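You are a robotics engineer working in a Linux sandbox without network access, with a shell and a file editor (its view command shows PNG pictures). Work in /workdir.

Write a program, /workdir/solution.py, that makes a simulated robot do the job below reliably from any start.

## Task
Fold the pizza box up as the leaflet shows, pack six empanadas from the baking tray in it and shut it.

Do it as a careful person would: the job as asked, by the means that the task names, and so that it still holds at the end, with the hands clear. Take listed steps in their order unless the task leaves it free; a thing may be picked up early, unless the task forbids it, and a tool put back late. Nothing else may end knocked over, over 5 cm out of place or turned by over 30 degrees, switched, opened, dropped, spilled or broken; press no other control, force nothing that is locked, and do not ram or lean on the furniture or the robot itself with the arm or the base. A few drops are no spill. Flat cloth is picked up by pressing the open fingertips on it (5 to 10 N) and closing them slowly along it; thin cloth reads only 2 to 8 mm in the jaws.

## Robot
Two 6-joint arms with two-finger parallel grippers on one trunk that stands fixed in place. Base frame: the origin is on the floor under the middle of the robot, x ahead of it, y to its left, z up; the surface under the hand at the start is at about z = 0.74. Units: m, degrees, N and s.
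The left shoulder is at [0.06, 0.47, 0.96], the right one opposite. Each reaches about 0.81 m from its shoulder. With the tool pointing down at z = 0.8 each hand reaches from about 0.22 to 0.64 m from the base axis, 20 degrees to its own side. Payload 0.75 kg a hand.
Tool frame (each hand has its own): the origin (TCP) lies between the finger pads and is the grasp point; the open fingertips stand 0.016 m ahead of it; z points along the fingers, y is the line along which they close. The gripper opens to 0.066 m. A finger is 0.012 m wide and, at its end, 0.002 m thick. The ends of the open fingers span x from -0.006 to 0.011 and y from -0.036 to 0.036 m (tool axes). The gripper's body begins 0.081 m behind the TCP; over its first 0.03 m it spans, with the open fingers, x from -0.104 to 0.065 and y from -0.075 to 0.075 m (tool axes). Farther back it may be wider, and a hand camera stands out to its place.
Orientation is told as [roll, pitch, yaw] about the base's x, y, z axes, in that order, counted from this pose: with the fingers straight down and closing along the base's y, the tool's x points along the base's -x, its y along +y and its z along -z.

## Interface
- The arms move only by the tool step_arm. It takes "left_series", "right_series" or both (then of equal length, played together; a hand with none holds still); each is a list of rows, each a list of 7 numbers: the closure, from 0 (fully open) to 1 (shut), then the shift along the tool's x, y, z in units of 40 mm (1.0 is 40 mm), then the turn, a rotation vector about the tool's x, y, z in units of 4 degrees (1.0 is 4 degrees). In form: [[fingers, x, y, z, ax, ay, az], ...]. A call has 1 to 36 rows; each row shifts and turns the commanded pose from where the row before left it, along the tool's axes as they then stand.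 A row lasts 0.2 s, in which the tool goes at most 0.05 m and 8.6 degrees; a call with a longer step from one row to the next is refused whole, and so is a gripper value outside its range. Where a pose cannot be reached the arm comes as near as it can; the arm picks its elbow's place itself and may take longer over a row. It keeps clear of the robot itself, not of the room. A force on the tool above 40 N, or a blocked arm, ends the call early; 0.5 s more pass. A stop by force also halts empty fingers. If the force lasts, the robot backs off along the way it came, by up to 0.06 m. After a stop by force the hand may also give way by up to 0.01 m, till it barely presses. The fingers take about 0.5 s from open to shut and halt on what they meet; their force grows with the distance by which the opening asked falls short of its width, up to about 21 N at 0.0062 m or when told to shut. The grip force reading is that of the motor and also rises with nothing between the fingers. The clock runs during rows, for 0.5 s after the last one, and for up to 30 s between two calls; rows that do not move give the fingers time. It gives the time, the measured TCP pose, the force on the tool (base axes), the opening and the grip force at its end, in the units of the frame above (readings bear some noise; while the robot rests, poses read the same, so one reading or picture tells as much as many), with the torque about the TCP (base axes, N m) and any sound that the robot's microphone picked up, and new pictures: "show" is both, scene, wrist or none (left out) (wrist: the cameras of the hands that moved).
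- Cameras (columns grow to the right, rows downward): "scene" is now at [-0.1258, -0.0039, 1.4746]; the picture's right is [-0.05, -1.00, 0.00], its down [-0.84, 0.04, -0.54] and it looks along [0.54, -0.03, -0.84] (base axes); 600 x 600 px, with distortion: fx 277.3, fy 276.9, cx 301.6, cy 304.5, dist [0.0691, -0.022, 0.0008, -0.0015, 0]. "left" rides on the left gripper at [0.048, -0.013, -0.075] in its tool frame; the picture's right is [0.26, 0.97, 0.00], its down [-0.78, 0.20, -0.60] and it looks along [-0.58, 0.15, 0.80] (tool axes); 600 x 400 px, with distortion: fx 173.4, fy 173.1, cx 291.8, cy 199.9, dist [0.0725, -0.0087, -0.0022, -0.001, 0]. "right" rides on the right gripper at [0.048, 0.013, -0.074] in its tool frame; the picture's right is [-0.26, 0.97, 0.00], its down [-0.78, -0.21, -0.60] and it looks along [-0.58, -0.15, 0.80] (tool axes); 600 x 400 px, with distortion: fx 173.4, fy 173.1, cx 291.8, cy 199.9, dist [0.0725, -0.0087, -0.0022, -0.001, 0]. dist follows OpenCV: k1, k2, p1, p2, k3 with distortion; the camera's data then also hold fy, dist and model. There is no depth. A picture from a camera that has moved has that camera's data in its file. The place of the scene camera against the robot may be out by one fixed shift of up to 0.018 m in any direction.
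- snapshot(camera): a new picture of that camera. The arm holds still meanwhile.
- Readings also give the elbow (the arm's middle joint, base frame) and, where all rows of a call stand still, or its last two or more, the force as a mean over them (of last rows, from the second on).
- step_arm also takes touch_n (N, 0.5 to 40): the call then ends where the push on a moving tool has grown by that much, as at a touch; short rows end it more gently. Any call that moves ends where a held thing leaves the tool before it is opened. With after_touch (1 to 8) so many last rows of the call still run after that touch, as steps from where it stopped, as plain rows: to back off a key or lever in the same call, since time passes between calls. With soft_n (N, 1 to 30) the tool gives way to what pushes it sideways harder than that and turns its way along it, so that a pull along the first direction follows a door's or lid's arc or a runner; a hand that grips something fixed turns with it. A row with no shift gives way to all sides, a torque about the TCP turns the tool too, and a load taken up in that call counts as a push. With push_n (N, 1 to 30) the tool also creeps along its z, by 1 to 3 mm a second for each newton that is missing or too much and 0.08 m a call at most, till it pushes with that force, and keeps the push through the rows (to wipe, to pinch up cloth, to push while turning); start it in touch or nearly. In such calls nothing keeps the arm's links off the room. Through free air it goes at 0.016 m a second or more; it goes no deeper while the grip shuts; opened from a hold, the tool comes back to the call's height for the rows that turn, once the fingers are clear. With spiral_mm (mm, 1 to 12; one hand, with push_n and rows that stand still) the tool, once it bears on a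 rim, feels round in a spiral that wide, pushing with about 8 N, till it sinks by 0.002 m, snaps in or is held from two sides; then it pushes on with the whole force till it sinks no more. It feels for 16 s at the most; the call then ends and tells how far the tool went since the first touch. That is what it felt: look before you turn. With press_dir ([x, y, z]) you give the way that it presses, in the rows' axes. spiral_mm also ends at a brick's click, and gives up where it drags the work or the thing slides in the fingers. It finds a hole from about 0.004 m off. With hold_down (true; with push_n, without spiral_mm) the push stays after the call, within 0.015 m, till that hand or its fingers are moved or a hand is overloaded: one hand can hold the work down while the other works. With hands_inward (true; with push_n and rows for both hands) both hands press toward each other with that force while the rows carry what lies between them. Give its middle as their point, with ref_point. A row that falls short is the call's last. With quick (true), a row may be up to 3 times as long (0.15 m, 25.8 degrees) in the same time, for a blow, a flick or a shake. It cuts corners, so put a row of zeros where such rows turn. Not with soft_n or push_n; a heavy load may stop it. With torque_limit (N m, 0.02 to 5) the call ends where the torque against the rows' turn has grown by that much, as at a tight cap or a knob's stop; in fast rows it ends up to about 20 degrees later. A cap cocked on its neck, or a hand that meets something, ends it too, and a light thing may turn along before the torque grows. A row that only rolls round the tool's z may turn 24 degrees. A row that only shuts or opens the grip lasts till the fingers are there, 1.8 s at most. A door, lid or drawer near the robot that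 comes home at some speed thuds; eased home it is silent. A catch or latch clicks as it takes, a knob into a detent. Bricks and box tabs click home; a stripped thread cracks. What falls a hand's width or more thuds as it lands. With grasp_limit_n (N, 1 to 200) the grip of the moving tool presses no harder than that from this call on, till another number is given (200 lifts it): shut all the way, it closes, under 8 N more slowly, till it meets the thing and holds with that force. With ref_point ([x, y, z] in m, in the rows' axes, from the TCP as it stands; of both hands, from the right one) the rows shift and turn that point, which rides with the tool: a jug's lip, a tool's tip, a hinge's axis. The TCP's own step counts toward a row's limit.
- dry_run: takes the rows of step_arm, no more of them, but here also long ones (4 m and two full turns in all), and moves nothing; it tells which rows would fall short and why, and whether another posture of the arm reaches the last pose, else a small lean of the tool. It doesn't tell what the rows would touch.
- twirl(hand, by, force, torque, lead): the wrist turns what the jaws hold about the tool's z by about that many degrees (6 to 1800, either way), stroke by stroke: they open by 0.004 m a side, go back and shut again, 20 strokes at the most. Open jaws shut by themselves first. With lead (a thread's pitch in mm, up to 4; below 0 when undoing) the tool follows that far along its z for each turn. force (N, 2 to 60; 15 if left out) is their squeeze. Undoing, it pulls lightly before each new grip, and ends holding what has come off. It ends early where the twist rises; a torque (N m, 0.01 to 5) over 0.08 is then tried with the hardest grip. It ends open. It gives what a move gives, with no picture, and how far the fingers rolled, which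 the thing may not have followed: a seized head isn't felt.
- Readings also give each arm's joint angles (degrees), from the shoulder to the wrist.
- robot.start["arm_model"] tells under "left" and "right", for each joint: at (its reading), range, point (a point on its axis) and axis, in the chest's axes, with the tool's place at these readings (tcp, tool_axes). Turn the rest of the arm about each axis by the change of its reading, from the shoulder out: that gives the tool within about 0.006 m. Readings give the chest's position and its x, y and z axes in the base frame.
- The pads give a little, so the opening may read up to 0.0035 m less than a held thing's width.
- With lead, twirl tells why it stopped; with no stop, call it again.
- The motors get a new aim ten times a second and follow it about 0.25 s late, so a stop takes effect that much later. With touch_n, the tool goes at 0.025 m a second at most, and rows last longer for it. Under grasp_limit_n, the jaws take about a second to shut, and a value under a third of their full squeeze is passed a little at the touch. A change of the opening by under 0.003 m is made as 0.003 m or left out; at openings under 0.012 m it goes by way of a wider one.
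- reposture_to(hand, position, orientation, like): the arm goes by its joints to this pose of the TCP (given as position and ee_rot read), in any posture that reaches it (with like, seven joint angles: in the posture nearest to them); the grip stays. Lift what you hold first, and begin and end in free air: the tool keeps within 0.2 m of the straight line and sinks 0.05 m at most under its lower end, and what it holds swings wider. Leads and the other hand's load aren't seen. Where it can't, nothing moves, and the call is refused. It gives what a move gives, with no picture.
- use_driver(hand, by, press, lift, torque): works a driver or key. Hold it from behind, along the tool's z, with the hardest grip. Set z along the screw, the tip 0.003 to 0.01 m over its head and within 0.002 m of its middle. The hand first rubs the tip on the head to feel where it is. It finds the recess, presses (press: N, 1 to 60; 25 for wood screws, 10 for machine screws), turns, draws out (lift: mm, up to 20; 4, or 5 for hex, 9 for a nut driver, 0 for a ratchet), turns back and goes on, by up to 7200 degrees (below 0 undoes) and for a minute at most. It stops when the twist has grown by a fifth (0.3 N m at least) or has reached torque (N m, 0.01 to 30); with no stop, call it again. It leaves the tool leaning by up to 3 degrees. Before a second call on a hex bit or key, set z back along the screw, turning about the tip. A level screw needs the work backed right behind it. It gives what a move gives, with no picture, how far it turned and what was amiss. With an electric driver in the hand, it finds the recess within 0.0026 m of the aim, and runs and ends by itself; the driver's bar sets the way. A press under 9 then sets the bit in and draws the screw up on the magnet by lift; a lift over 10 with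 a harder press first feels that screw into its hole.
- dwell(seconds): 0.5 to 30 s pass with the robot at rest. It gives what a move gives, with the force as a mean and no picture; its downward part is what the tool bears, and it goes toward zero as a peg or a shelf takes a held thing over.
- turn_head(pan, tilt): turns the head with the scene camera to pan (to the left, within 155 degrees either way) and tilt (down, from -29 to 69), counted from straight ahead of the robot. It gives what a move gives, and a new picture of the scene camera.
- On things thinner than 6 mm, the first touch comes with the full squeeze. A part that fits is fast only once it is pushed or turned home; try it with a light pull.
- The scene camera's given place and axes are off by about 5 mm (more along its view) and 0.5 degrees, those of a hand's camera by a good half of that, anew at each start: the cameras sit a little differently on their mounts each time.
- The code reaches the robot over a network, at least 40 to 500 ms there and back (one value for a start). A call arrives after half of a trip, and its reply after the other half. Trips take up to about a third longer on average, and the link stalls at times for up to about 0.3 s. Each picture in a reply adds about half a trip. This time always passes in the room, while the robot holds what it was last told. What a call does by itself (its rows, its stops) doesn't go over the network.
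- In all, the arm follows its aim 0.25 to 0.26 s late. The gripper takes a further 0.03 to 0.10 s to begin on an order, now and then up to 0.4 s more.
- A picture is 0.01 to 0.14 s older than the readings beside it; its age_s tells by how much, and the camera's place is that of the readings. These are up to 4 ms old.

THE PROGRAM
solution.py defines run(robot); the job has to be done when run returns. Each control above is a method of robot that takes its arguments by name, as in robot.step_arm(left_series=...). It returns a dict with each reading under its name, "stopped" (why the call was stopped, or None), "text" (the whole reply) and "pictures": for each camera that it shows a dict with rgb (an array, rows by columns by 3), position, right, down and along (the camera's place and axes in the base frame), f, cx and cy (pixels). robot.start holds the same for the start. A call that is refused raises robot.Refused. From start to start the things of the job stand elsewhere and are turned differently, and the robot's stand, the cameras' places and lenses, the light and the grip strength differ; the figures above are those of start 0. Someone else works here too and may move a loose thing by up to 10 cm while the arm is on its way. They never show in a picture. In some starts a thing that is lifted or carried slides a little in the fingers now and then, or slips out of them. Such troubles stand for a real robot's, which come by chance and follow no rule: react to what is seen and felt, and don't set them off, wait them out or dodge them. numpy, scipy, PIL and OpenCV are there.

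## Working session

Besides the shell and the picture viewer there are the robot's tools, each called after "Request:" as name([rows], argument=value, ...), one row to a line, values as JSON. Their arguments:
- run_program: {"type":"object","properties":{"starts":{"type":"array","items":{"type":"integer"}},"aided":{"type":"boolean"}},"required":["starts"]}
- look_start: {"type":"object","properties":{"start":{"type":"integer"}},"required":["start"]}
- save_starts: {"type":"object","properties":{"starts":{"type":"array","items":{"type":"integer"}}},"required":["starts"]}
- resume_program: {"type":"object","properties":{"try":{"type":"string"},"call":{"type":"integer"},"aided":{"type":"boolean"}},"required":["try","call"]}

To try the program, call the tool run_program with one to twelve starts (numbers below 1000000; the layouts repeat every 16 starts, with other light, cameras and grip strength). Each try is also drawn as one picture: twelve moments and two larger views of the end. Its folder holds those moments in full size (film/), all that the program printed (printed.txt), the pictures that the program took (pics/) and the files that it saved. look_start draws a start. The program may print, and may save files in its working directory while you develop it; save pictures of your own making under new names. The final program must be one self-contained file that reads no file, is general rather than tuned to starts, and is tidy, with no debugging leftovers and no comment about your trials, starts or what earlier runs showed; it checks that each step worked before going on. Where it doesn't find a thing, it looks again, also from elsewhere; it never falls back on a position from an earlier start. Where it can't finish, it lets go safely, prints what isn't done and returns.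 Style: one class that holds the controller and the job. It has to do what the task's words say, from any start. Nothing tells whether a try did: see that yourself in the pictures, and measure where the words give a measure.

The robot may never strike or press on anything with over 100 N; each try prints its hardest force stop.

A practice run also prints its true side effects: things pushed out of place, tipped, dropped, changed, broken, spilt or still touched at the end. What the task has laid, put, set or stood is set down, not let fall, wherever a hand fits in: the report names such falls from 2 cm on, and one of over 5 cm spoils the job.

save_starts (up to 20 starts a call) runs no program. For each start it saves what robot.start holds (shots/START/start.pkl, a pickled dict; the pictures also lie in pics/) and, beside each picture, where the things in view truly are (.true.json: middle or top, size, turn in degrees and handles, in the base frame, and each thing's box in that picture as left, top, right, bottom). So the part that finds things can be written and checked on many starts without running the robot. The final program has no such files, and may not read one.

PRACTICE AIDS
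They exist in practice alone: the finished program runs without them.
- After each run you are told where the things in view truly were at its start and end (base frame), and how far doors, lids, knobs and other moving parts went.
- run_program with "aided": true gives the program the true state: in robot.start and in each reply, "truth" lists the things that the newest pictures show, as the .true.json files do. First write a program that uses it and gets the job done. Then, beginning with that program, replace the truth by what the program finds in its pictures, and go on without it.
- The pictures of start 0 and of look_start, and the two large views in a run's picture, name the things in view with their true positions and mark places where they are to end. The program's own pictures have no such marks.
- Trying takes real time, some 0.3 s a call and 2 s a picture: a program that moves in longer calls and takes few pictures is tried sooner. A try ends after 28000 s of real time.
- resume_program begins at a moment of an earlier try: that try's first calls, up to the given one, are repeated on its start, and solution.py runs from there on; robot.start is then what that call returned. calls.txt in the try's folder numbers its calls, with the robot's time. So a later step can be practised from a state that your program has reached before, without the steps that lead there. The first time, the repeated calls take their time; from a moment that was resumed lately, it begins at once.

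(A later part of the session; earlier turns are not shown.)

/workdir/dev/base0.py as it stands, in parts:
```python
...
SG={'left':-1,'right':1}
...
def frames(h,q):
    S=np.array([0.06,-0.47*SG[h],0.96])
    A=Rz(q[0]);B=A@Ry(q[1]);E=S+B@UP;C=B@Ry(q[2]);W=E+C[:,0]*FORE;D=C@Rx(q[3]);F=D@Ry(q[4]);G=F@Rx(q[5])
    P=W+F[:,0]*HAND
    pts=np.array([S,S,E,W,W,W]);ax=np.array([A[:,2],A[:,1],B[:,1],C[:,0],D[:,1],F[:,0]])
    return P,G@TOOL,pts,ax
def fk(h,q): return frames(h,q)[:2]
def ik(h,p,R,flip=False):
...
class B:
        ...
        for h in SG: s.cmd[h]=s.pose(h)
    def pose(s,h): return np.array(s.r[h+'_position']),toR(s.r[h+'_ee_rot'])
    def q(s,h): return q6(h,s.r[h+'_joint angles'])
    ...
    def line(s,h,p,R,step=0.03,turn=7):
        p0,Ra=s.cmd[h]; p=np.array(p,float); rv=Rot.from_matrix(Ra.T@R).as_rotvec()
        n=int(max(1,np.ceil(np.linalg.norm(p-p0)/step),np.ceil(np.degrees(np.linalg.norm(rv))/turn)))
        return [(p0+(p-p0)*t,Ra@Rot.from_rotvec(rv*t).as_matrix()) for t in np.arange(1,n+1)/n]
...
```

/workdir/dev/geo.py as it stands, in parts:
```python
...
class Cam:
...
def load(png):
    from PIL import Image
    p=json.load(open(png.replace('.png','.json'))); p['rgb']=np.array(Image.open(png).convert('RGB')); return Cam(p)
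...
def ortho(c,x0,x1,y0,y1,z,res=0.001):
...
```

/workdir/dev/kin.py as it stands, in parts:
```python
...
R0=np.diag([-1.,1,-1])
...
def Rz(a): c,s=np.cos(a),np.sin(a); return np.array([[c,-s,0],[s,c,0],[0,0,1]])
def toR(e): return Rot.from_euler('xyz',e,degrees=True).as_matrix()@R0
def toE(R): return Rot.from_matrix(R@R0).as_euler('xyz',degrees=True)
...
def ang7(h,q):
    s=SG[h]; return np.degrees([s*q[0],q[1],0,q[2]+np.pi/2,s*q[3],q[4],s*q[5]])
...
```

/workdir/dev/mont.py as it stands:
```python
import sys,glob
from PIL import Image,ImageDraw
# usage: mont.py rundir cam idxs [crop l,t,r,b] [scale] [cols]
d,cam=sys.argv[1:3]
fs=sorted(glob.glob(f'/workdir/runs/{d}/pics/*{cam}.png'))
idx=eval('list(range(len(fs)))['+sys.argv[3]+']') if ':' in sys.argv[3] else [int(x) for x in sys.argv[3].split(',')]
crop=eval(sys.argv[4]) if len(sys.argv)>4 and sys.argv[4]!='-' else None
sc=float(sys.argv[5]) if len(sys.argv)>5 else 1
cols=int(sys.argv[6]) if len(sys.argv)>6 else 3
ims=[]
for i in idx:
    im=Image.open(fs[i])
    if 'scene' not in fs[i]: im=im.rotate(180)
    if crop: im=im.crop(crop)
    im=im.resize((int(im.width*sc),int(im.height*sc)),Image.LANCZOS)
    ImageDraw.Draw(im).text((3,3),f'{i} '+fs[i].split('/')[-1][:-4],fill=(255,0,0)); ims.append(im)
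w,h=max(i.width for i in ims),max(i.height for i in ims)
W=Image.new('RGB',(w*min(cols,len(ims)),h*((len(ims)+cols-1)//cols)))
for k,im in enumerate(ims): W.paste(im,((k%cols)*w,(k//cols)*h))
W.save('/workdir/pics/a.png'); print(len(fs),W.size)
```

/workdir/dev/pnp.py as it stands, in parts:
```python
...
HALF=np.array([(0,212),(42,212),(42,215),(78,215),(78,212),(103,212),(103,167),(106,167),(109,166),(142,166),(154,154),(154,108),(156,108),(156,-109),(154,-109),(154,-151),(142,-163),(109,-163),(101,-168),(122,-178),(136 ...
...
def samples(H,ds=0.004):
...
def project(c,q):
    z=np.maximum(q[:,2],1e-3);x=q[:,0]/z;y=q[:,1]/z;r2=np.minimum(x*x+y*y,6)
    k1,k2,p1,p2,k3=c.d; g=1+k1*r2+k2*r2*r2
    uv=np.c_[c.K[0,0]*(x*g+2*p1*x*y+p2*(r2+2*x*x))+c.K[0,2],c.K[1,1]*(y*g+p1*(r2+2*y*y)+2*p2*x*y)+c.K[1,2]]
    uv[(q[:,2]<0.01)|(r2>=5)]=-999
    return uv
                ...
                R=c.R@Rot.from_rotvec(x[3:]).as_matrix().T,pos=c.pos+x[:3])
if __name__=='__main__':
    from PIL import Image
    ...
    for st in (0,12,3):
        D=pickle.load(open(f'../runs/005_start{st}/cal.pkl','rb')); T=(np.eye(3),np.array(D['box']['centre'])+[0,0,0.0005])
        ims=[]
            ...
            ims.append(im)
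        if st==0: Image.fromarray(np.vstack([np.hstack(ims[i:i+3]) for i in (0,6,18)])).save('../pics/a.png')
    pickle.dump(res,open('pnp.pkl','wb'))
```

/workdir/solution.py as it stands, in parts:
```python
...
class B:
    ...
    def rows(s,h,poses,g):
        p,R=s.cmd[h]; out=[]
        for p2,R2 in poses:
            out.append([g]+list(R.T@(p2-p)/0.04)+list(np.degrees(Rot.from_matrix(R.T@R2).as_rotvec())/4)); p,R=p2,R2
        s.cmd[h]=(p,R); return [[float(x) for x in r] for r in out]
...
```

View /workdir/pics/a.png

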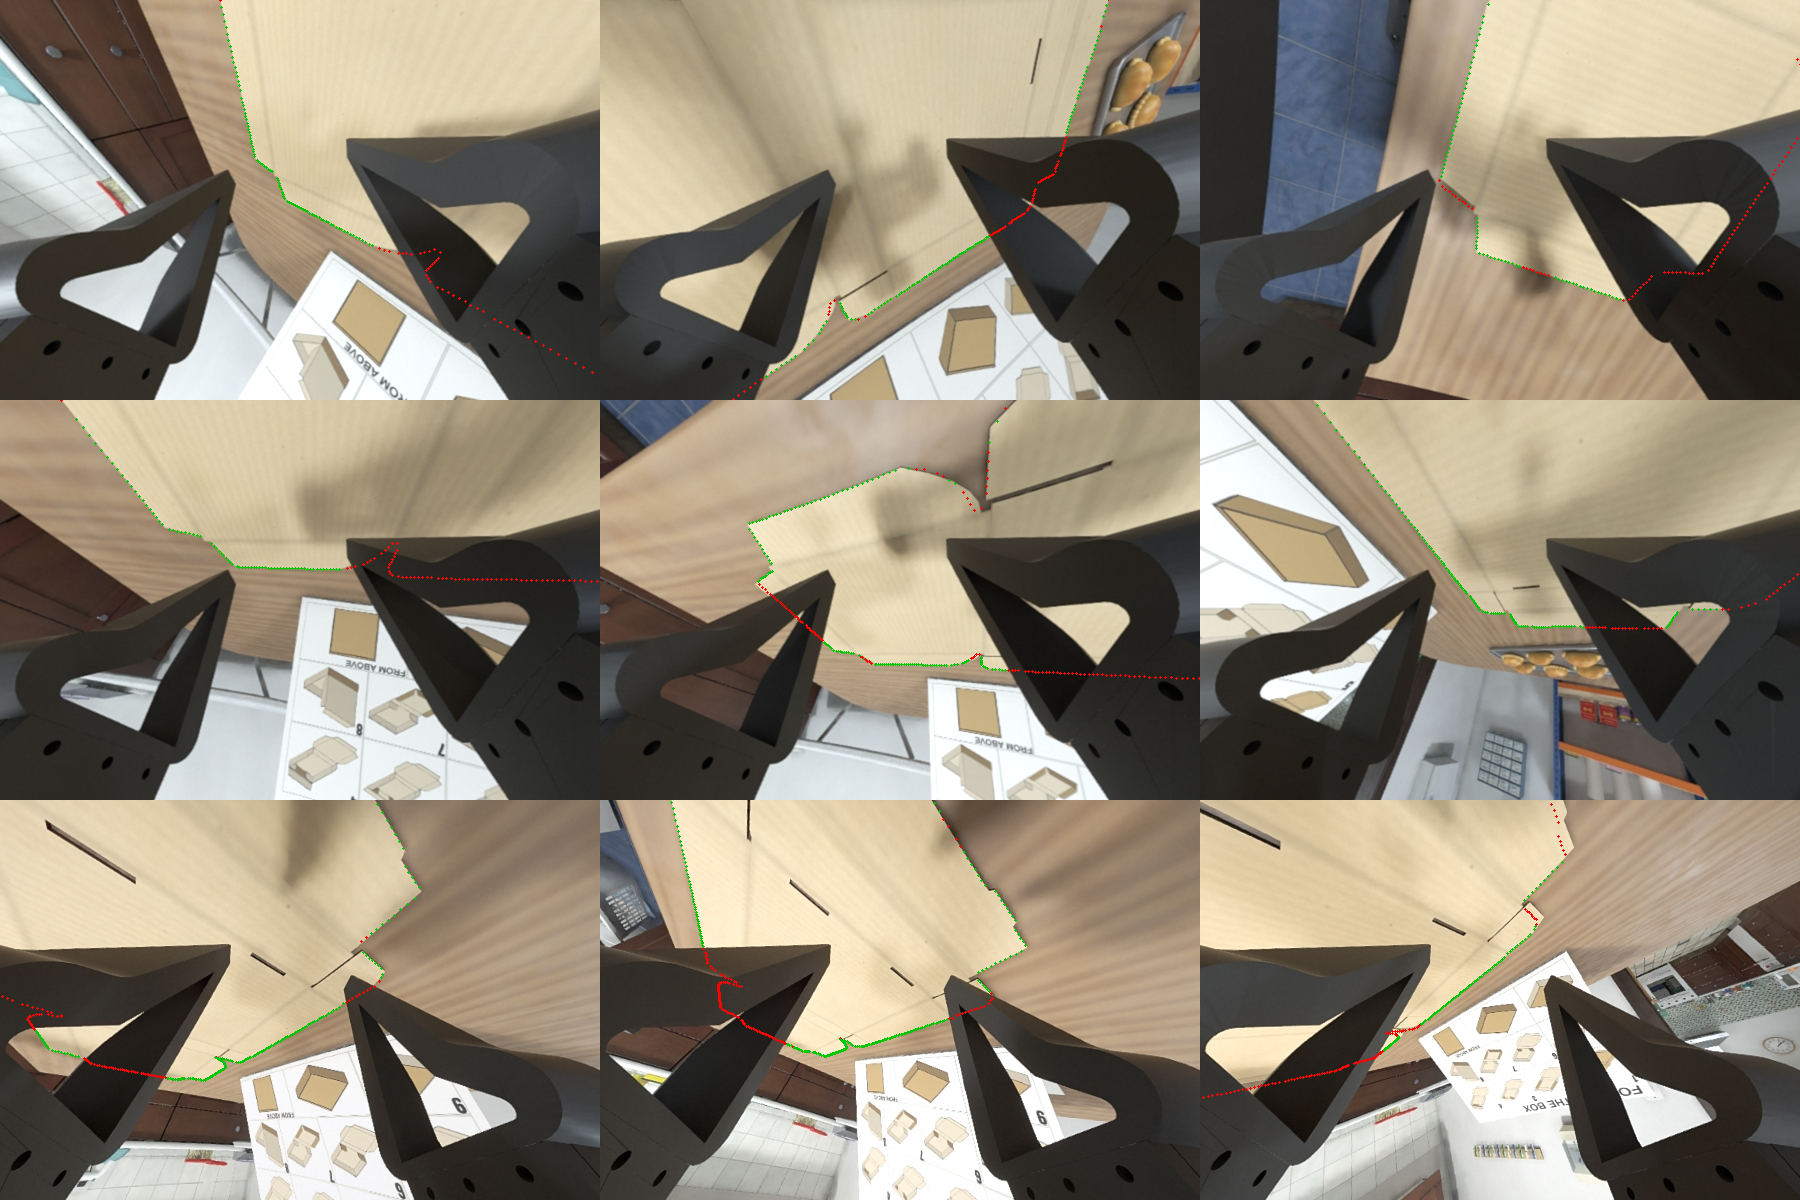

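```bash
cd /workdir/dev; cat > bundle.py <<'E'
from pnp import *
from scipy.optimize import least_squares
np.set_printoptions(precision=2,suppress=True,linewidth=170)
res=pickle.load(open('pnp.pkl','rb')); S=samples(HALF)
def lever(h,q):
    P,R,pts,ax=frames(h,q); lw=(np.cross(pts[3]-pts,[0,0,-1.])*ax).sum(1);lp=(np.cross(P-pts,[0,0,-1.])*ax).sum(1)
    return np.array([0,lw[1],lw[2],lp[3],lp[4],0])
def model(h,d,x):
    q=ik(h,*d['pose']); dr=np.clip((d['qs'][-1]-d['q'])/np.radians(0.3),-1,1)
    lv=lever(h,q)
    p,R=fk(h,q+x[:6]+x[12:18]*lv+x[18:24]*dr+x[24:30]*np.tanh(lv/0.01))
    c=d['pic']; p0,Rm=d['pose']
    cp=Rm.T@(c['position']-p0)+x[6:9]; cR=Rot.from_rotvec(x[9:12]).as_matrix()@Rm.T@np.array([c['right'],c['down'],c['along']]).T
    return p+R@cp,R@cR
def resid(h,F,x):
    out=[]
    for f in F:
        p,R=model(h,f['d'],x); g=f['good']
        u=project(Cam(f['d']['pic']),(f['P'][g]-p)@R); out.append(((f['tgt'][g]-u)*f['nrm'][g]).sum(1))
    return out
if __name__=='__main__':
  for st in res:
    for h in SG:
        F=[f for f in res[st] if f['d']['h']==h]
        for name,use in (('off',[1,1,0,0,0]),('+flex',[1,1,1,0,0]),('+dir',[1,1,1,1,0]),('+gsign',[1,1,1,0,1])):
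            sg=np.r_[[0.05]*6,[0.003]*3,[0.006]*3,[0.05]*6,[0.02]*6,[0.02]*6]*(np.repeat(use,6)+1e-6)
            r=least_squares(lambda z:np.r_[np.concatenate(resid(h,F,z*sg)),z*3],np.zeros(30),loss='soft_l1'); x=r.x*sg
            print(st,h,name,'rms %.2f med %.2f'%(np.std(r.fun),np.median(abs(r.fun))),np.degrees(x[:6]),x[6:9]*1000,np.degrees(x[9:12]),*[np.degrees(x[6*k:6*k+6]) for k in (2,3,4) if use[k]])
E
python3 bundle.py
```

```text
0 left off rms 1.70 med 0.81 [-1.6  -0.03  0.29  2.6  -2.91 -1.02] [-2.78  1.63  0.93] [-0.09  0.13 -0.01]
0 left +flex rms 1.41 med 0.73 [-1.75  1.7  -1.85  2.74 -2.71 -1.33] [-2.88  2.02 -0.16] [-0.08  0.01 -0.02] [-0.   -2.94  7.23  1.68 -7.43  0.  ]
0 left +dir rms 1.22 med 0.53 [-1.72  1.03 -1.57  2.58 -2.72 -1.21] [-2.92  1.61  1.63] [-0.21 -0.1  -0.01] [-0.   -2.16  6.26  0.87 -7.59 -0.  ] [-0.12 -0.09 -0.19  0.08 -0.22 -0.23]
0 left +gsign rms 1.41 med 0.62 [-1.71  2.06 -2.92  2.69 -2.87 -1.29] [-2.96  1.39  0.02] [-0.19 -0.   -0.02] [ -0.    -4.04  12.18   3.02 -11.78  -0.  ] [-0.    0.15 -0.16 -0.13  0.24  0.  ]
0 right off rms 1.41 med 0.65 [ 1.27 -0.3   1.04 -3.25 -2.36 -1.87] [-5.35  2.57 -1.56] [ 0.42  0.06 -0.01]
0 right +flex rms 1.34 med 0.53 [ 1.32 -0.3   0.31 -3.36 -2.53 -1.75] [-5.02  2.36 -1.1 ] [ 0.35  0.14 -0.02] [-0.   -0.46  3.89  0.54  0.54 -0.  ]
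0 right +dir rms 1.22 med 0.40 [ 1.31 -1.11  0.9  -3.39 -2.62 -1.75] [-5.38  3.28  1.2 ] [ 0.49  0.17 -0.02] [ 0.    0.1   3.05  3.15  1.69 -0.  ] [-0.13  0.04 -0.16  0.06 -0.16  0.01]
0 right +gsign rms 1.31 med 0.55 [ 1.34 -0.4   0.26 -3.34 -2.55 -1.7 ] [-5.78  2.3  -1.4 ] [ 0.34  0.28 -0.02] [ 0.   -0.12  4.03 -2.86  1.54  0.  ] [-0.   -0.06  0.04  0.24 -0.06  0.  ]
12 left off rms 2.25 med 0.70 [ 2.28  0.65 -1.07 -4.37  2.54 -2.73] [ 1.9  -0.56 -2.37] [-0.53  0.28 -0.01]
12 left +flex rms 2.27 med 0.64 [ 2.29 -0.66  0.96 -4.4   2.35 -2.64] [ 1.57 -0.57 -2.64] [-0.49  0.36 -0.01] [ 0.    2.36 -6.59 -3.62 -0.34 -0.  ]
12 left +dir rms 2.18 med 0.54 [ 2.34 -1.72  1.56 -4.44  2.1  -2.52] [ 1.69 -1.75 -1.07] [-0.64  0.43  0.  ] [ 0.    3.39 -6.81 -0.24  0.22  0.  ] [-0.04 -0.05 -0.    0.29 -0.06  0.02]
12 left +gsign rms 2.22 med 0.66 [ 2.31 -0.59  0.59 -4.41  2.21 -2.58] [ 1.27 -0.93 -1.89] [-0.52  0.42 -0.  ] [-0.    2.06 -4.64 -5.62  1.31  0.  ] [ 0.   -0.08  0.08  0.16 -0.12  0.  ]
12 right off rms 3.09 med 0.45 [-0.8   0.09 -0.23  2.95 -0.03  1.85] [-0.49 -1.84 -0.27] [-0.13 -0.28  0.02]
12 right +flex rms 3.02 med 0.34 [-0.8  -0.85  0.18  2.91 -0.16  1.85] [-0.96 -1.86  1.21] [-0.15 -0.2   0.02] [0.   0.91 0.2  1.73 2.08 0.  ]
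12 right +dir rms 2.99 med 0.32 [-0.81 -0.86  0.26  2.91 -0.21  1.82] [-0.97 -1.81  1.29] [-0.13 -0.24  0.02] [-0.    0.85  0.21  1.46  2.17 -0.  ] [ 0.06  0.02 -0.03 -0.03 -0.01  0.03]
12 right +gsign rms 2.99 med 0.34 [-0.79 -0.66  0.11  2.88 -0.1   1.86] [-0.89 -1.81  1.17] [-0.13 -0.24  0.02] [-0.    0.73  0.33  4.01  0.46 -0.  ] [ 0.   -0.09  0.02 -0.14  0.13  0.  ]
3 left off rms 1.16 med 0.58 [-0.37 -0.36  0.57 -1.35 -2.67 -1.22] [ 4.22  0.87 -1.75] [-0.1  -0.3  -0.02]
3 left +flex rms 1.07 med 0.51 [-0.4   0.75  0.08 -1.34 -2.28 -1.3 ] [ 4.25  1.22 -5.82] [-0.04 -0.34 -0.02] [ 0.   -0.58 -1.14 -2.65 -4.74 -0.  ]
3 left +dir rms 1.06 med 0.48 [-0.36  0.71 -0.03 -1.37 -2.26 -1.27] [ 4.39  0.7  -6.01] [-0.09 -0.36 -0.02] [ 0.   -0.63 -0.74 -3.02 -4.25 -0.  ] [-0.04 -0.09  0.06 -0.   -0.01 -0.01]
3 left +gsign rms 1.03 med 0.58 [-0.42  0.47  0.06 -1.41 -2.27 -1.33] [ 3.84  1.12 -5.2 ] [-0.1  -0.26 -0.02] [  0.    -0.52  -0.52  -3.31 -10.59  -0.  ] [-0.    0.07  0.01  0.07  0.31  0.  ]
3 right off rms 5.27 med 0.53 [-1.49 -0.09  0.26  4.43 -0.45  1.69] [-0.99  1.1   0.64] [-0.12 -0.02 -0.  ]
3 right +flex rms 5.13 med 0.51 [-1.51 -0.18 -0.33  4.46 -0.7   1.54] [-1.12  0.8   1.24] [-0.1  -0.07 -0.  ] [ 0.   -0.45  3.95  0.62  0.44 -0.  ]
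3 right +dir rms 5.09 med 0.49 [-1.49  0.11 -0.2   4.48 -0.73  1.6 ] [-1.29  1.09  0.68] [-0.07 -0.06 -0.  ] [ 0.   -0.62  3.36 -0.16  0.12 -0.  ] [ 0.07  0.17  0.01  0.11 -0.03  0.09]
3 right +gsign rms 4.86 med 0.58 [-1.47 -0.05 -0.22  4.35 -0.83  1.58] [-0.9   0.72  1.12] [-0.08 -0.19  0.  ] [ 0.   -0.65  3.8   7.18  0.39  0.  ] [ 0.   -0.01 -0.03 -0.47 -0.06  0.  ]
```

```bash
cd /workdir/dev; cat > mosaic.py <<'E'
from bundle import *
from PIL import Image
acc=[];ws=[]
x0,x1,y0,y1=-0.03,0.17,-0.43,0.23
for st in res:
    cb=np.array(pickle.load(open(f'../runs/005_start{st}/cal.pkl','rb'))['box']['centre'])
    for h in SG:
        F=[f for f in res[st] if f['d']['h']==h]
        sg=np.r_[[0.05]*6,[0.003]*3,[0.006]*3,[0.05]*6,[0.02]*6,[0.02]*6]*(np.repeat([1,1,1,0,0],6)+1e-6)
        r=least_squares(lambda z:np.r_[np.concatenate(resid(h,F,z*sg)),z*3],np.zeros(30),loss='cauchy'); x=r.x*sg
        for f,rr in zip(F,resid(h,F,x)):
            if np.median(abs(rr))>0.7: continue
            c=Cam(f['d']['pic']); p,R=model(h,f['d'],x); c.pos=p-cb*[1,1,0]; c.R=R.T
            for sx in (1,-1):
                im=ortho(c,*((x0,x1) if sx>0 else (-x1,-x0)),y0,y1,0.743,0.0004)[:500,:1650]
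                if sx<0: im=im[::-1]
                X,Y=np.meshgrid(sx*(x1-np.arange(500)*0.0004),y1-np.arange(1650)*0.0004,indexing='ij')
                d2=(X-c.pos[0])**2+(Y-c.pos[1])**2+(c.pos[2]-0.743)**2
                dark=cv2.dilate(cv2.morphologyEx((im.mean(2)<75).astype('u1'),cv2.MORPH_OPEN,np.ones((15,15))),np.ones((21,21)))
                w=((c.pos[2]-0.743)/d2**1.5)**4*(1-dark)
                if not acc: acc=[0,0]
                acc[0]=acc[0]+im*w[...,None];acc[1]=acc[1]+w
im=np.ascontiguousarray((acc[0]/(acc[1][...,None]+1e-9)).astype('u1'))
for a,b in zip(HALF[:-1],HALF[1:]):
    cv2.circle(im,(int((y1-a[1])/0.0004),int((x1-a[0])/0.0004)),2,(255,0,0),-1)
for y in np.arange(-0.4,0.23,0.05): cv2.putText(im,'%d'%round(y*1000),(int((y1-y)/0.0004),495),0,0.4,(0,0,255)); cv2.line(im,(int((y1-y)/0.0004),480),(int((y1-y)/0.0004),500),(0,0,255))
Image.fromarray(im).save('../pics/a.png')
E
python3 mosaic.py
```

```text
(no output)
```

View /workdir/pics/a.png

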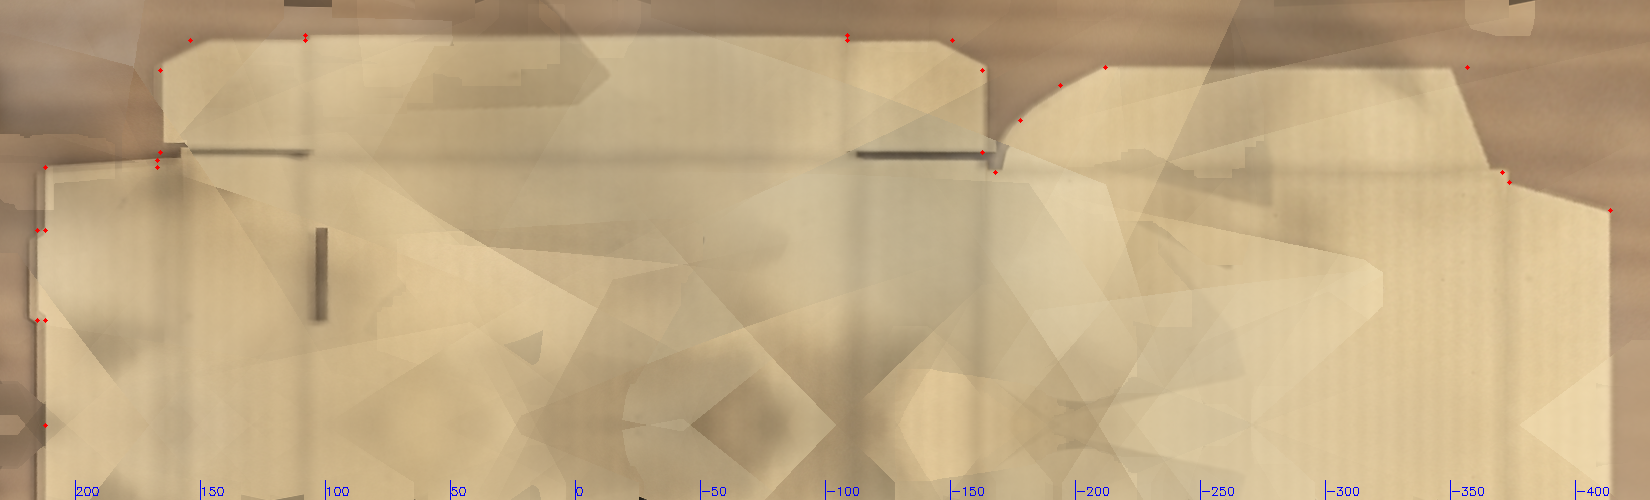

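```bash
cd /workdir/dev; python3 - <<'E'
import re
s=open('pnp.py').read()
s=re.sub(r"HALF=np.array\(.*\n","HALF=np.array([(0,214.8),(41,214.8),(43,218.4),(75,218.4),(77,214.8),(103,214.8),(106,168),(109,164.8),(143.6,164.8),(154,146.8),(154,108),(156,108),(156,-109),(154,-109),(154,-146),(143.6,-164.8),(109,-164.8),(102,-171),(112,-173),(122,-178),(136,-194),(143,-212),(143,-350.5),(102.5,-366),(102,-372),(97,-373),(86,-414),(0,-414)],float)/1000\n",s)
open('pnp.py','w').write(s)
s=open('bundle.py').read()
s=s.replace("(('off',[1,1,0,0,0]),('+flex',[1,1,1,0,0]),('+dir',[1,1,1,1,0]),('+gsign',[1,1,1,0,1]))","(('off',[1,1,0,0,0]),('all',[1,1,1,1,0]))").replace("soft_l1","cauchy")
open('bundle.py','w').write(s)
E
python3 pnp.py >/dev/null; python3 bundle.py
```

```text
0 left off rms 2.00 med 0.68 [-1.49 -0.56  0.9   2.62 -3.   -0.94] [-2.12  2.08  3.27] [-0.04  0.03 -0.01]
0 left all rms 1.65 med 0.40 [-1.48  0.28 -1.62  2.35 -2.74 -0.88] [-2.79  2.17  0.97] [-0.25 -0.19 -0.01] [-0.   -1.52  7.76 -0.33 -9.95 -0.  ] [-0.15 -0.37 -0.25  0.11 -0.23 -0.35]
0 right off rms 1.42 med 0.52 [ 1.31 -0.35  1.09 -3.25 -2.41 -1.85] [-5.69  2.36 -1.44] [ 0.35  0.07 -0.  ]
0 right all rms 1.19 med 0.36 [ 1.36 -1.1   0.63 -3.41 -2.47 -1.72] [-5.62  2.71  1.72] [ 0.37  0.17 -0.  ] [-0.    0.09  3.73  3.75  2.11  0.  ] [-0.08  0.04 -0.13  0.02 -0.17 -0.  ]
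12 left off rms 2.69 med 0.63 [ 2.5   0.69 -1.06 -4.52  2.83 -2.63] [ 2.89  0.73 -4.05] [-0.16  0.16 -0.01]
12 left all rms 3.21 med 0.38 [ 2.5  -0.63  2.74 -4.65  2.75 -2.36] [ 1.58 -0.35 -6.97] [-0.08  0.45 -0.  ] [  0.     2.64 -13.49  -5.42  -1.63   0.  ] [-0.06 -0.12 -0.07  0.09  0.03 -0.24]
12 right off rms 2.98 med 0.40 [-0.77 -0.02 -0.11  2.98 -0.16  1.9 ] [-0.42 -1.6  -0.07] [-0.13 -0.3   0.01]
12 right all rms 2.87 med 0.26 [-0.87 -0.25  0.    2.93 -0.25  1.79] [-0.62 -1.5   0.91] [-0.19 -0.3   0.01] [0.   0.5  0.94 1.86 1.06 0.  ] [ 0.11  0.36 -0.02  0.08 -0.03  0.05]
3 left off rms 1.46 med 0.58 [-0.16 -0.55  0.95 -1.39 -2.77 -1.04] [ 4.57  1.53 -2.85] [ 0.04 -0.27 -0.01]
3 left all rms 1.41 med 0.38 [-0.32 -0.01  0.49 -1.23 -2.39 -1.32] [ 3.63  0.91 -5.65] [-0.17 -0.2  -0.01] [ 0.   -0.09 -0.2   0.09 -4.76  0.  ] [-0.06  0.    0.04  0.07 -0.07  0.04]
3 right off rms 4.73 med 0.38 [-1.55 -0.15  0.24  4.54 -0.44  1.5 ] [-0.05  0.44  0.75] [-0.25 -0.12  0.  ]
3 right all rms 4.76 med 0.28 [-1.64 -0.05  0.39  4.55 -0.54  1.47] [-0.74  0.72  0.07] [-0.25  0.02 -0.  ] [ 0.    0.14 -0.18 -0.96  0.98 -0.  ] [ 0.07  0.15  0.02 -0.01  0.07  0.01]
```

```bash
cd /workdir/dev; sed -n '/^if __name__/q;p' kin.py > base1.py; cat >> base1.py <<'E'
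import pickle,re
def sag(h,q):
    P,R,pts,ax=frames(h,q)
    lw=(np.cross(pts[3]-pts,[0,0,-1.])*ax).sum(1);lp=(np.cross(P-pts,[0,0,-1.])*ax).sum(1)
    return np.radians([0,2.1*lw[1]+0.5*lp[1],0.5*lw[2]+0.6*lp[2],2.0*lp[3],0.1+1.5*lp[4],0])
def fric(h,q): return np.radians([0.24,0.2,0.48,0.16,0.18,0.2])+np.array([0,0.4,0,0,0,0])*np.abs(sag(h,q))
def unit(v): v=np.array(v,float); return v/np.linalg.norm(v)
def rot(axis,deg): return Rot.from_rotvec(unit(axis)*np.radians(deg)).as_matrix()
def tool(z,x):
    z=unit(z); x=np.array(x,float); x=unit(x-z*(x@z)); return np.c_[x,np.cross(z,x),z]
def interp(a,b,step=0.025,turn=6):
    p0,Ra=a;p,R=b; rv=Rot.from_matrix(Ra.T@R).as_rotvec()
    n=int(max(1,np.ceil(np.linalg.norm(p-p0)/step-1e-6),np.ceil(np.degrees(np.linalg.norm(rv))/turn-1e-6)))
    return [(p0+(p-p0)*t,Ra@Rot.from_rotvec(rv*t).as_matrix()) for t in np.arange(1,n+1)/n]
def at(P,R,t): return (np.array(P,float)-R@t,R)
def tipv(side=0,w=0.066): return np.array([0.0025,side*w/2,0.016])
TIP=tipv(); TP=tipv(1); TM=tipv(-1)
X,Y,Z=np.eye(3)
OFF0={'left':np.radians([-1.5,-0.3,0.5,2.6,-2.95,-0.95]),'right':np.radians([1.31,-0.35,1.09,-3.25,-2.41,-1.85])}
class C:
    def __init__(s,robot,off=OFF0):
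        s.robot=robot; s.r=robot.start; s.off=off; s.grip={h:1-s.r[h+'_opening']/0.066 for h in SG}; s.seen={}
        s.cmd={h:s.read(h) for h in SG}; s.des={h:s.pose(h) for h in SG}; s.dirn={h:np.zeros(6) for h in SG}; s.bias={h:np.zeros(6) for h in SG}
    def read(s,h): return np.array(s.r[h+'_position']),toR(s.r[h+'_ee_rot'])
    def q(s,h): return ik(h,*s.read(h))+s.off[h]
    def pose(s,h): return fk(h,s.q(h))
    def resync(s,h):
        s.des[h]=s.pose(h); q=s.q(h); s.bias[h][:]=0
        s.dirn[h]=np.clip((ik(h,*s.cmd[h])+s.off[h]+sag(h,q)-q)/fric(h,q),-1,1)
    def repo(s,h,p,R):
        q=ik(h,np.array(p,float),R)-s.off[h]; p,R=fk(h,q)
        s.r=s.robot.reposture_to(hand=h,position=list(map(float,p)),orientation=list(map(float,toE(R))),like=list(map(float,ang7(h,q))))
        s.cmd[h]=(p,R); s.resync(h)
    def ff(s,h,poses):
        out=[]; q0=ik(h,*s.des[h])
        for P in poses:
            q=ik(h,*P)
            if q is None: raise Exception('unreachable %s %s'%(h,P[0]))
            s.dirn[h]=np.clip(s.dirn[h]+(q-q0)/np.radians(0.25),-1,1); q0=q
            out.append(fk(h,q-s.off[h]-sag(h,q)+fric(h,q)*s.dirn[h]+s.bias[h]))
        s.des[h]=poses[-1]
        res=[];a=s.cmd[h]
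        for P in out: res+=interp(a,P,0.048,8.4); a=P
        return res
    def play(s,plans,**k):
        n=max(map(len,plans.values()))
        plans={h:P+[P[-1]]*(n-len(P)) for h,P in plans.items()}
        for i in range(0,n,36):
            ser={}; hist={}
            for h,P in plans.items():
                p,R=s.cmd[h]; rows=[]; hist[h]=[(p,R)]+P[i:i+36]
                for p2,R2 in P[i:i+36]:
                    rows.append([float(x) for x in [np.clip(s.grip[h],0,1),*(R.T@(p2-p)/0.04),*(np.degrees(Rot.from_matrix(R.T@R2).as_rotvec())/4)]]); p,R=p2,R2
                ser[h+'_series']=rows; s.cmd[h]=(p,R)
            s.r=s.robot.step_arm(**ser,**k)
            ex=[l for l in s.r['text'].split('\n') if not l.startswith(('time','left_','right_','chest','head','left joints','right joints'))]
            if ex: print('  >>',ex)
            if s.r['stopped']:
                m=re.search(r'row (\d+)',s.r['stopped'])
                for h in plans:
                    if 'measured one' in s.r['stopped'] or not m: s.cmd[h]=s.read(h)
                    else:
                        (a,Ra),(b,Rb)=hist[h][int(m[1])-1:int(m[1])+1]; d=b-a
                        s.cmd[h]=(a+d*((s.read(h)[0]-a)@d)/max(d@d,1e-12),Rb)
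                    s.resync(h)
                break
        return s.r
    def lay(s,h,way,step,turn):
        poses=[];a=s.des[h]
        for w in way: poses+=interp(a,w,step,turn); a=w
        return s.ff(h,poses)
    def path(s,h,way,w=None,step=0.025,turn=6,**k):
        if w is not None: s.grip[h]=1-w/0.066
        return s.play({h:s.lay(h,way,step,turn)},**k)
    def jaws(s,h,w,n=1,**k):
        s.grip[h]=1-w/0.066; return s.play({h:[s.cmd[h]]*n},**k)
    def settle(s,h,tol=0.0012,n=4):
        for i in range(n):
            e=ik(h,*s.des[h])-s.q(h)
            if np.linalg.norm(s.des[h][0]-s.pose(h)[0])<tol: break
            m=np.abs(e)>np.radians([0.08,0.08,0.1,0.2,0.2,0.4])
            s.bias[h]+=np.where(m,e*0.8,0)
            s.dirn[h]=np.where(m,np.sign(e),s.dirn[h])
            s.play({h:s.ff(h,[s.des[h]])})
        return i
    def tip(s,h,t): p,R=s.pose(h); return p+R@t
    def show(s,tag,h,side=0,cam=None):
        t=tipv(side,s.r[h+'_opening'])
        for c in cam or []:
            r=s.robot.snapshot(camera=c)
            for x in r.get('truth',[]): s.seen[x['name']]=x
        a=' '.join(k[10:].replace('right ','R').replace('left ','L').replace(' ','')+'=%d'%round(v['now']) for k,v in s.seen.items() if abs(v.get('now',0))>0.6) if cam else ''
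        bx=s.seen.get('pizza box',{}) if cam else {}
        f=lambda v:'(%s)'%' '.join('%.0f'%x for x in v)
        print(tag,h[0],'tip(%.1f %.1f %.1f)'%tuple(s.tip(h,t)*1000),'des',f((s.des[h][0]+s.des[h][1]@t)*1000),'F',f(s.r[h+'_wrist_force']),'w%.1f g%.0f'%(s.r[h+'_opening']*1000,s.r[h+'_grip_force']),a,*([f(np.array(bx['centre'])*1000),bx['yaw'],bx['tilt']] if bx else []))
E
cat base1.py > ../solution.py; cat >> ../solution.py <<'E'
def run(robot):
    b=C(robot); h='right'; y=-0.12
    b.repo('left',[0.33,0.3,0.95],R0)
    b.repo(h,[0.33,y,0.9],Rz(np.pi/2)@R0)
    R=rot(Y,-2.6)@Rz(np.pi/2)@R0; xi=0.333
    b.path(h,[at([xi,y,0.78],R,TM),at([xi,y,0.752],R,TM)]); print(b.settle(h)); b.show('hover',h,-1,['right'])
    for z in (0.746,0.743,0.740,0.737):
        b.path(h,[at([xi,y,z],R,TM)],step=0.003); b.show('dn',h,-1)
    for w in (0.062,0.059,0.056):
        b.grip[h]=1-w/0.066
        b.path(h,[at([xi,y,0.737],R,tipv(-1,max(w,0.059)))]*2); b.show('close',h,-1,['right'])
    for a in (2,6,10,15,20,25,30):
        R=rot(Y,a)@Rz(np.pi/2)@R0
        b.path(h,[at([xi,y,0.737],R,tipv(-1,0.059))],turn=2); b.show('rot%d'%a,h,-1,['right'])
    b.jaws(h,0.066); b.show('open',h,-1,['right'])
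    b.path(h,[at([xi,y,0.84],R,tipv(-1,0.059))]); b.show('up',h,-1,['right'])
E
```

```text
(no output)
```

Request:
run_program(starts=[0], aided=true)

```text
start 0: the program ran to its end; ended at 37 s after 33 calls; force stops 0; side effects: none; picture: runs/010_start0/film.png
truly, at the start (base frame, m): pizza box middle [0.43, -0.1, 0.741], turned -180.0 degrees; empanada middle [0.49, 0.329, 0.757], turned -161.0 degrees; pizza box inside top [0.43, -0.102, 0.743], turned -180.0 degrees; empanada middle [0.427, 0.233, 0.757], turned 10.0 degrees; empanada middle [0.407, 0.307, 0.757], turned 21.0 degrees; empanada middle [0.51, 0.255, 0.757], turned 18.0 degrees; empanada middle [0.593, 0.277, 0.757], turned -168.0 degrees; empanada middle [0.574, 0.351, 0.757], turned 8.0 degrees; pizza box right side middle [0.299, -0.1, 0.741], turned to 0.0 degrees (shut 90.0, open 0.0); baking tray middle [0.5, 0.292, 0.746], turned -75.0 degrees; pizza box right front ear middle [0.299, 0.037, 0.741], turned to -0.0 degrees (shut 90.0, open 0.0); pizza box front wall middle [0.43, 0.036, 0.741], turned to -0.0 degrees (shut 90.0, open 0.0); pizza box wall top middle [0.43, 0.064, 0.741], turned to 0.0 degrees (shut 90.0, open 0.0); pizza box inner wall middle [0.43, 0.091, 0.741], turned to 0.0 degrees (shut 90.0, open 0.0); pizza box right back ear middle [0.299, -0.236, 0.741], turned to 0.0 degrees (shut 90.0, open 0.0); pizza box back wall middle [0.43, -0.237, 0.741], turned to -0.0 degrees (shut 90.0, open 0.0)
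truly, at the end (base frame, m): pizza box middle [0.433, -0.099, 0.741], turned 180.0 degrees; empanada middle [0.49, 0.329, 0.757], turned -161.0 degrees; pizza box inside top [0.433, -0.1, 0.743], turned 180.0 degrees; empanada middle [0.427, 0.233, 0.757], turned 10.0 degrees; empanada middle [0.407, 0.307, 0.757], turned 21.0 degrees; empanada middle [0.51, 0.255, 0.757], turned 18.0 degrees; empanada middle [0.593, 0.277, 0.757], turned -168.0 degrees; empanada middle [0.574, 0.351, 0.757], turned 8.0 degrees; pizza box right side middle [0.302, -0.098, 0.742], turned to 0.1 degrees (shut 90.0, open 0.0); pizza box right back ear middle [0.301, -0.234, 0.742], turned to 0.1 degrees (shut 90.0, open 0.0); pizza box right front ear middle [0.303, 0.04, 0.742], turned to 0.0 degrees (shut 90.0, open 0.0); pizza box back wall middle [0.432, -0.235, 0.741], turned to 0.0 degrees (shut 90.0, open 0.0); pizza box front wall middle [0.434, 0.038, 0.742], turned to 0.0 degrees (shut 90.0, open 0.0); pizza box wall top middle [0.434, 0.066, 0.742], turned to -0.0 degrees (shut 90.0, open 0.0); baking tray middle [0.5, 0.292, 0.746], turned -75.0 degrees; pizza box inner wall middle [0.434, 0.093, 0.742], turned to -0.0 degrees (shut 90.0, open 0.0)
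truly, parts that move: pizza box right side turns from 90 (shut) to 0 (open) degrees: 0 at the start, 0 to 0.1 on the way, 0.1 at the end; pizza box right front ear turns from 90 (shut) to 0 (open) degrees: -0 at the start, -0 to -0 on the way, 0 at the end; pizza box front wall turns from 90 (shut) to 0 (open) degrees: -0 at the start, -0 to -0 on the way, 0 at the end; pizza box wall top turns from 90 (shut) to 0 (open) degrees: 0 at the start, 0 to 0 on the way, -0 at the end; pizza box inner wall turns from 90 (shut) to 0 (open) degrees: 0 at the start, 0 to 0 on the way, -0 at the end; pizza box right back ear turns from 90 (shut) to 0 (open) degrees: 0 at the start, 0 to 0.1 on the way, 0.1 at the end; pizza box back wall turns from 90 (shut) to 0 (open) degrees: -0 at the start, -0 to -0 on the way, 0 at the end; pizza box right lid wing turns from 90 (shut) to 0 (open) degrees: 0 at the start, 0 to 0 on the way, 0 at the end
1
hover r tip(333.4 -120.7 751.5) des (333 -120 752) F (-4 -7 3) w66.0 g0  (430 -100 741) -180.0 0
dn r tip(333.9 -118.2 746.7) des (333 -120 746) F (-3 -6 4) w66.0 g0 
dn r tip(333.6 -118.1 744.5) des (333 -120 743) F (-4 -7 5) w66.0 g0 
dn r tip(333.8 -118.2 744.5) des (333 -120 740) F (-5 -8 12) w66.0 g0 
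dn r tip(333.8 -118.1 744.5) des (333 -120 737) F (-8 -14 18) w66.0 g0 
close r tip(331.1 -117.5 744.5) des (334 -120 737) F (-7 -10 17) w63.2 g2  (430 -100 741) -180.0 0
close r tip(328.3 -117.3 743.8) des (334 -120 737) F (-12 -15 19) w60.5 g3  (430 -100 741) 180.0 0
close r tip(328.6 -116.5 743.9) des (332 -120 737) F (-10 -11 16) w56.2 g0  (430 -100 741) 180.0 0
rot2 r tip(330.6 -115.0 744.0) des (331 -120 737) F (-6 -8 11) w55.8 g0  (432 -98 741) 180.0 0
rot6 r tip(330.5 -114.7 744.2) des (331 -120 737) F (-7 -7 9) w55.9 g0  (432 -98 741) 180.0 0
rot10 r tip(330.4 -114.7 744.3) des (331 -120 737) F (-7 -7 10) w55.8 g0  (432 -98 741) 180.0 0
rot15 r tip(330.5 -114.8 744.5) des (331 -120 737) F (-8 -6 10) w55.6 g0  (432 -98 741) 180.0 0
rot20 r tip(330.5 -114.2 744.7) des (331 -120 738) F (-7 -7 9) w55.6 g0  (432 -98 741) 180.0 0
rot25 r tip(330.5 -113.7 745.1) des (331 -120 738) F (-7 -6 8) w55.6 g0  (432 -98 741) 180.0 0
rot30 r tip(330.9 -113.7 745.1) des (332 -120 738) F (-8 -6 9) w55.6 g0  (432 -98 741) 180.0 0
open r tip(331.5 -113.6 745.0) des (335 -120 736) F (-11 -8 14) w63.6 g0  (432 -98 741) 180.0 0
up r tip(334.2 -119.8 838.3) des (336 -120 838) F (-0 -0 -5) w65.7 g0  (433 -99 741) 180.0 0
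```

```bash
cd /workdir; python3 dev/mont.py 010_start0 right 1,2,3,4,5,6 "(180,140,420,320)" 2 3
```

```text
14 (1440, 720)
```

View /workdir/pics/a.png

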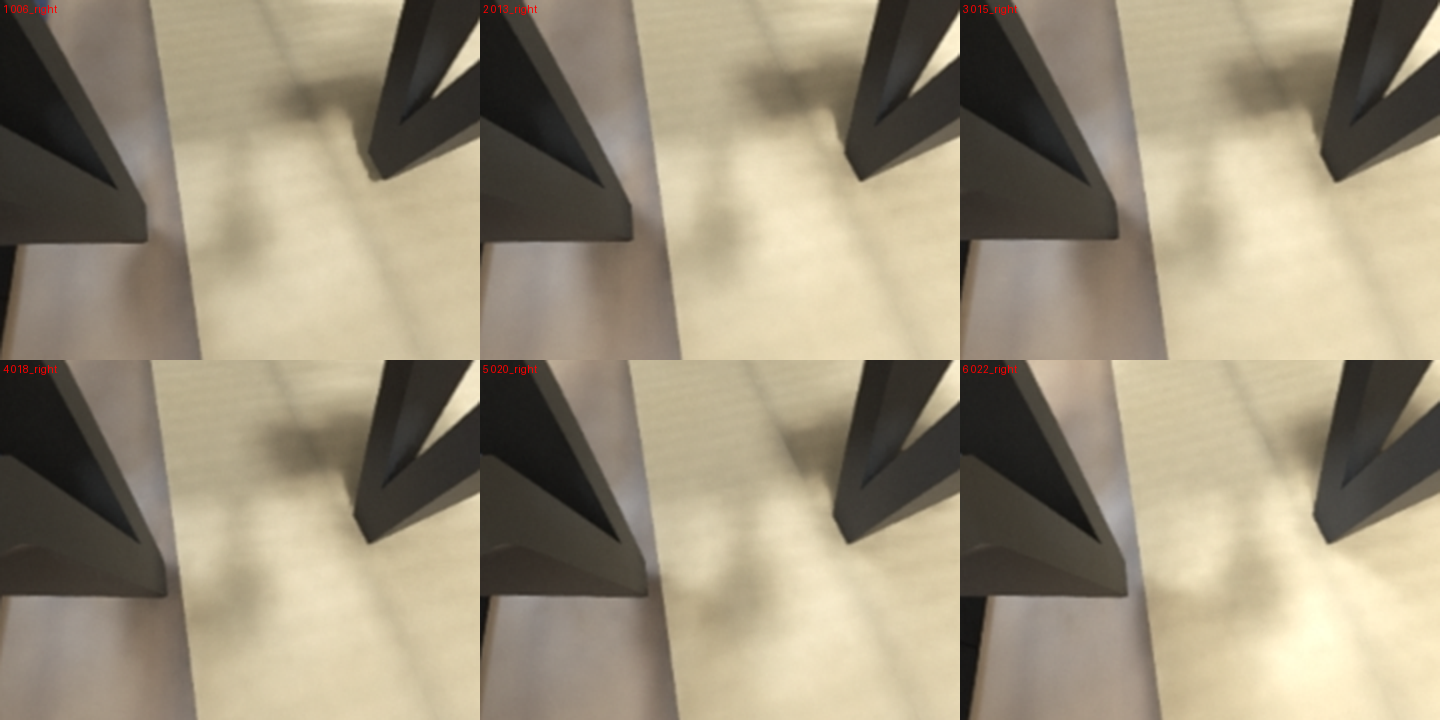

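```bash
cd /workdir/dev; cat base1.py > ../solution.py; cat >> ../solution.py <<'E'
def run(robot):
    b=C(robot); h='right'; y=-0.12
    b.repo('left',[0.33,0.3,0.95],R0)
    b.repo(h,[0.33,y,0.9],Rz(np.pi/2)@R0)
    R=rot(Y,-1.3)@Rz(np.pi/2)@R0; xi=0.335
    b.path(h,[at([xi,y,0.78],R,TM),at([xi,y,0.752],R,TM)]); print(b.settle(h)); b.show('hover',h,-1,['right'])
    for z in (0.743,0.738):
        b.path(h,[at([xi,y,z],R,TM)],step=0.003); b.show('dn',h,-1); b.show('dn',h,1)
    b.jaws(h,0,grasp_limit_n=7); b.show('close',h,-1,['right']); b.show('close',h,1)
    w=b.r[h+'_opening']
    if w<0.04: return
    for a in (2,6,10,15,20,25,30):
        R=rot(Y,a)@Rz(np.pi/2)@R0
        b.path(h,[at([xi,y,0.738],R,tipv(-1,w))],turn=2); b.show('rot%d'%a,h,-1,['right'])
    b.jaws(h,0.066); b.show('open',h,-1,['right'])
    b.path(h,[at([xi,y,0.84],R,tipv(-1,0.059))]); b.show('up',h,-1,['right'])
E
```

```text
(no output)
```

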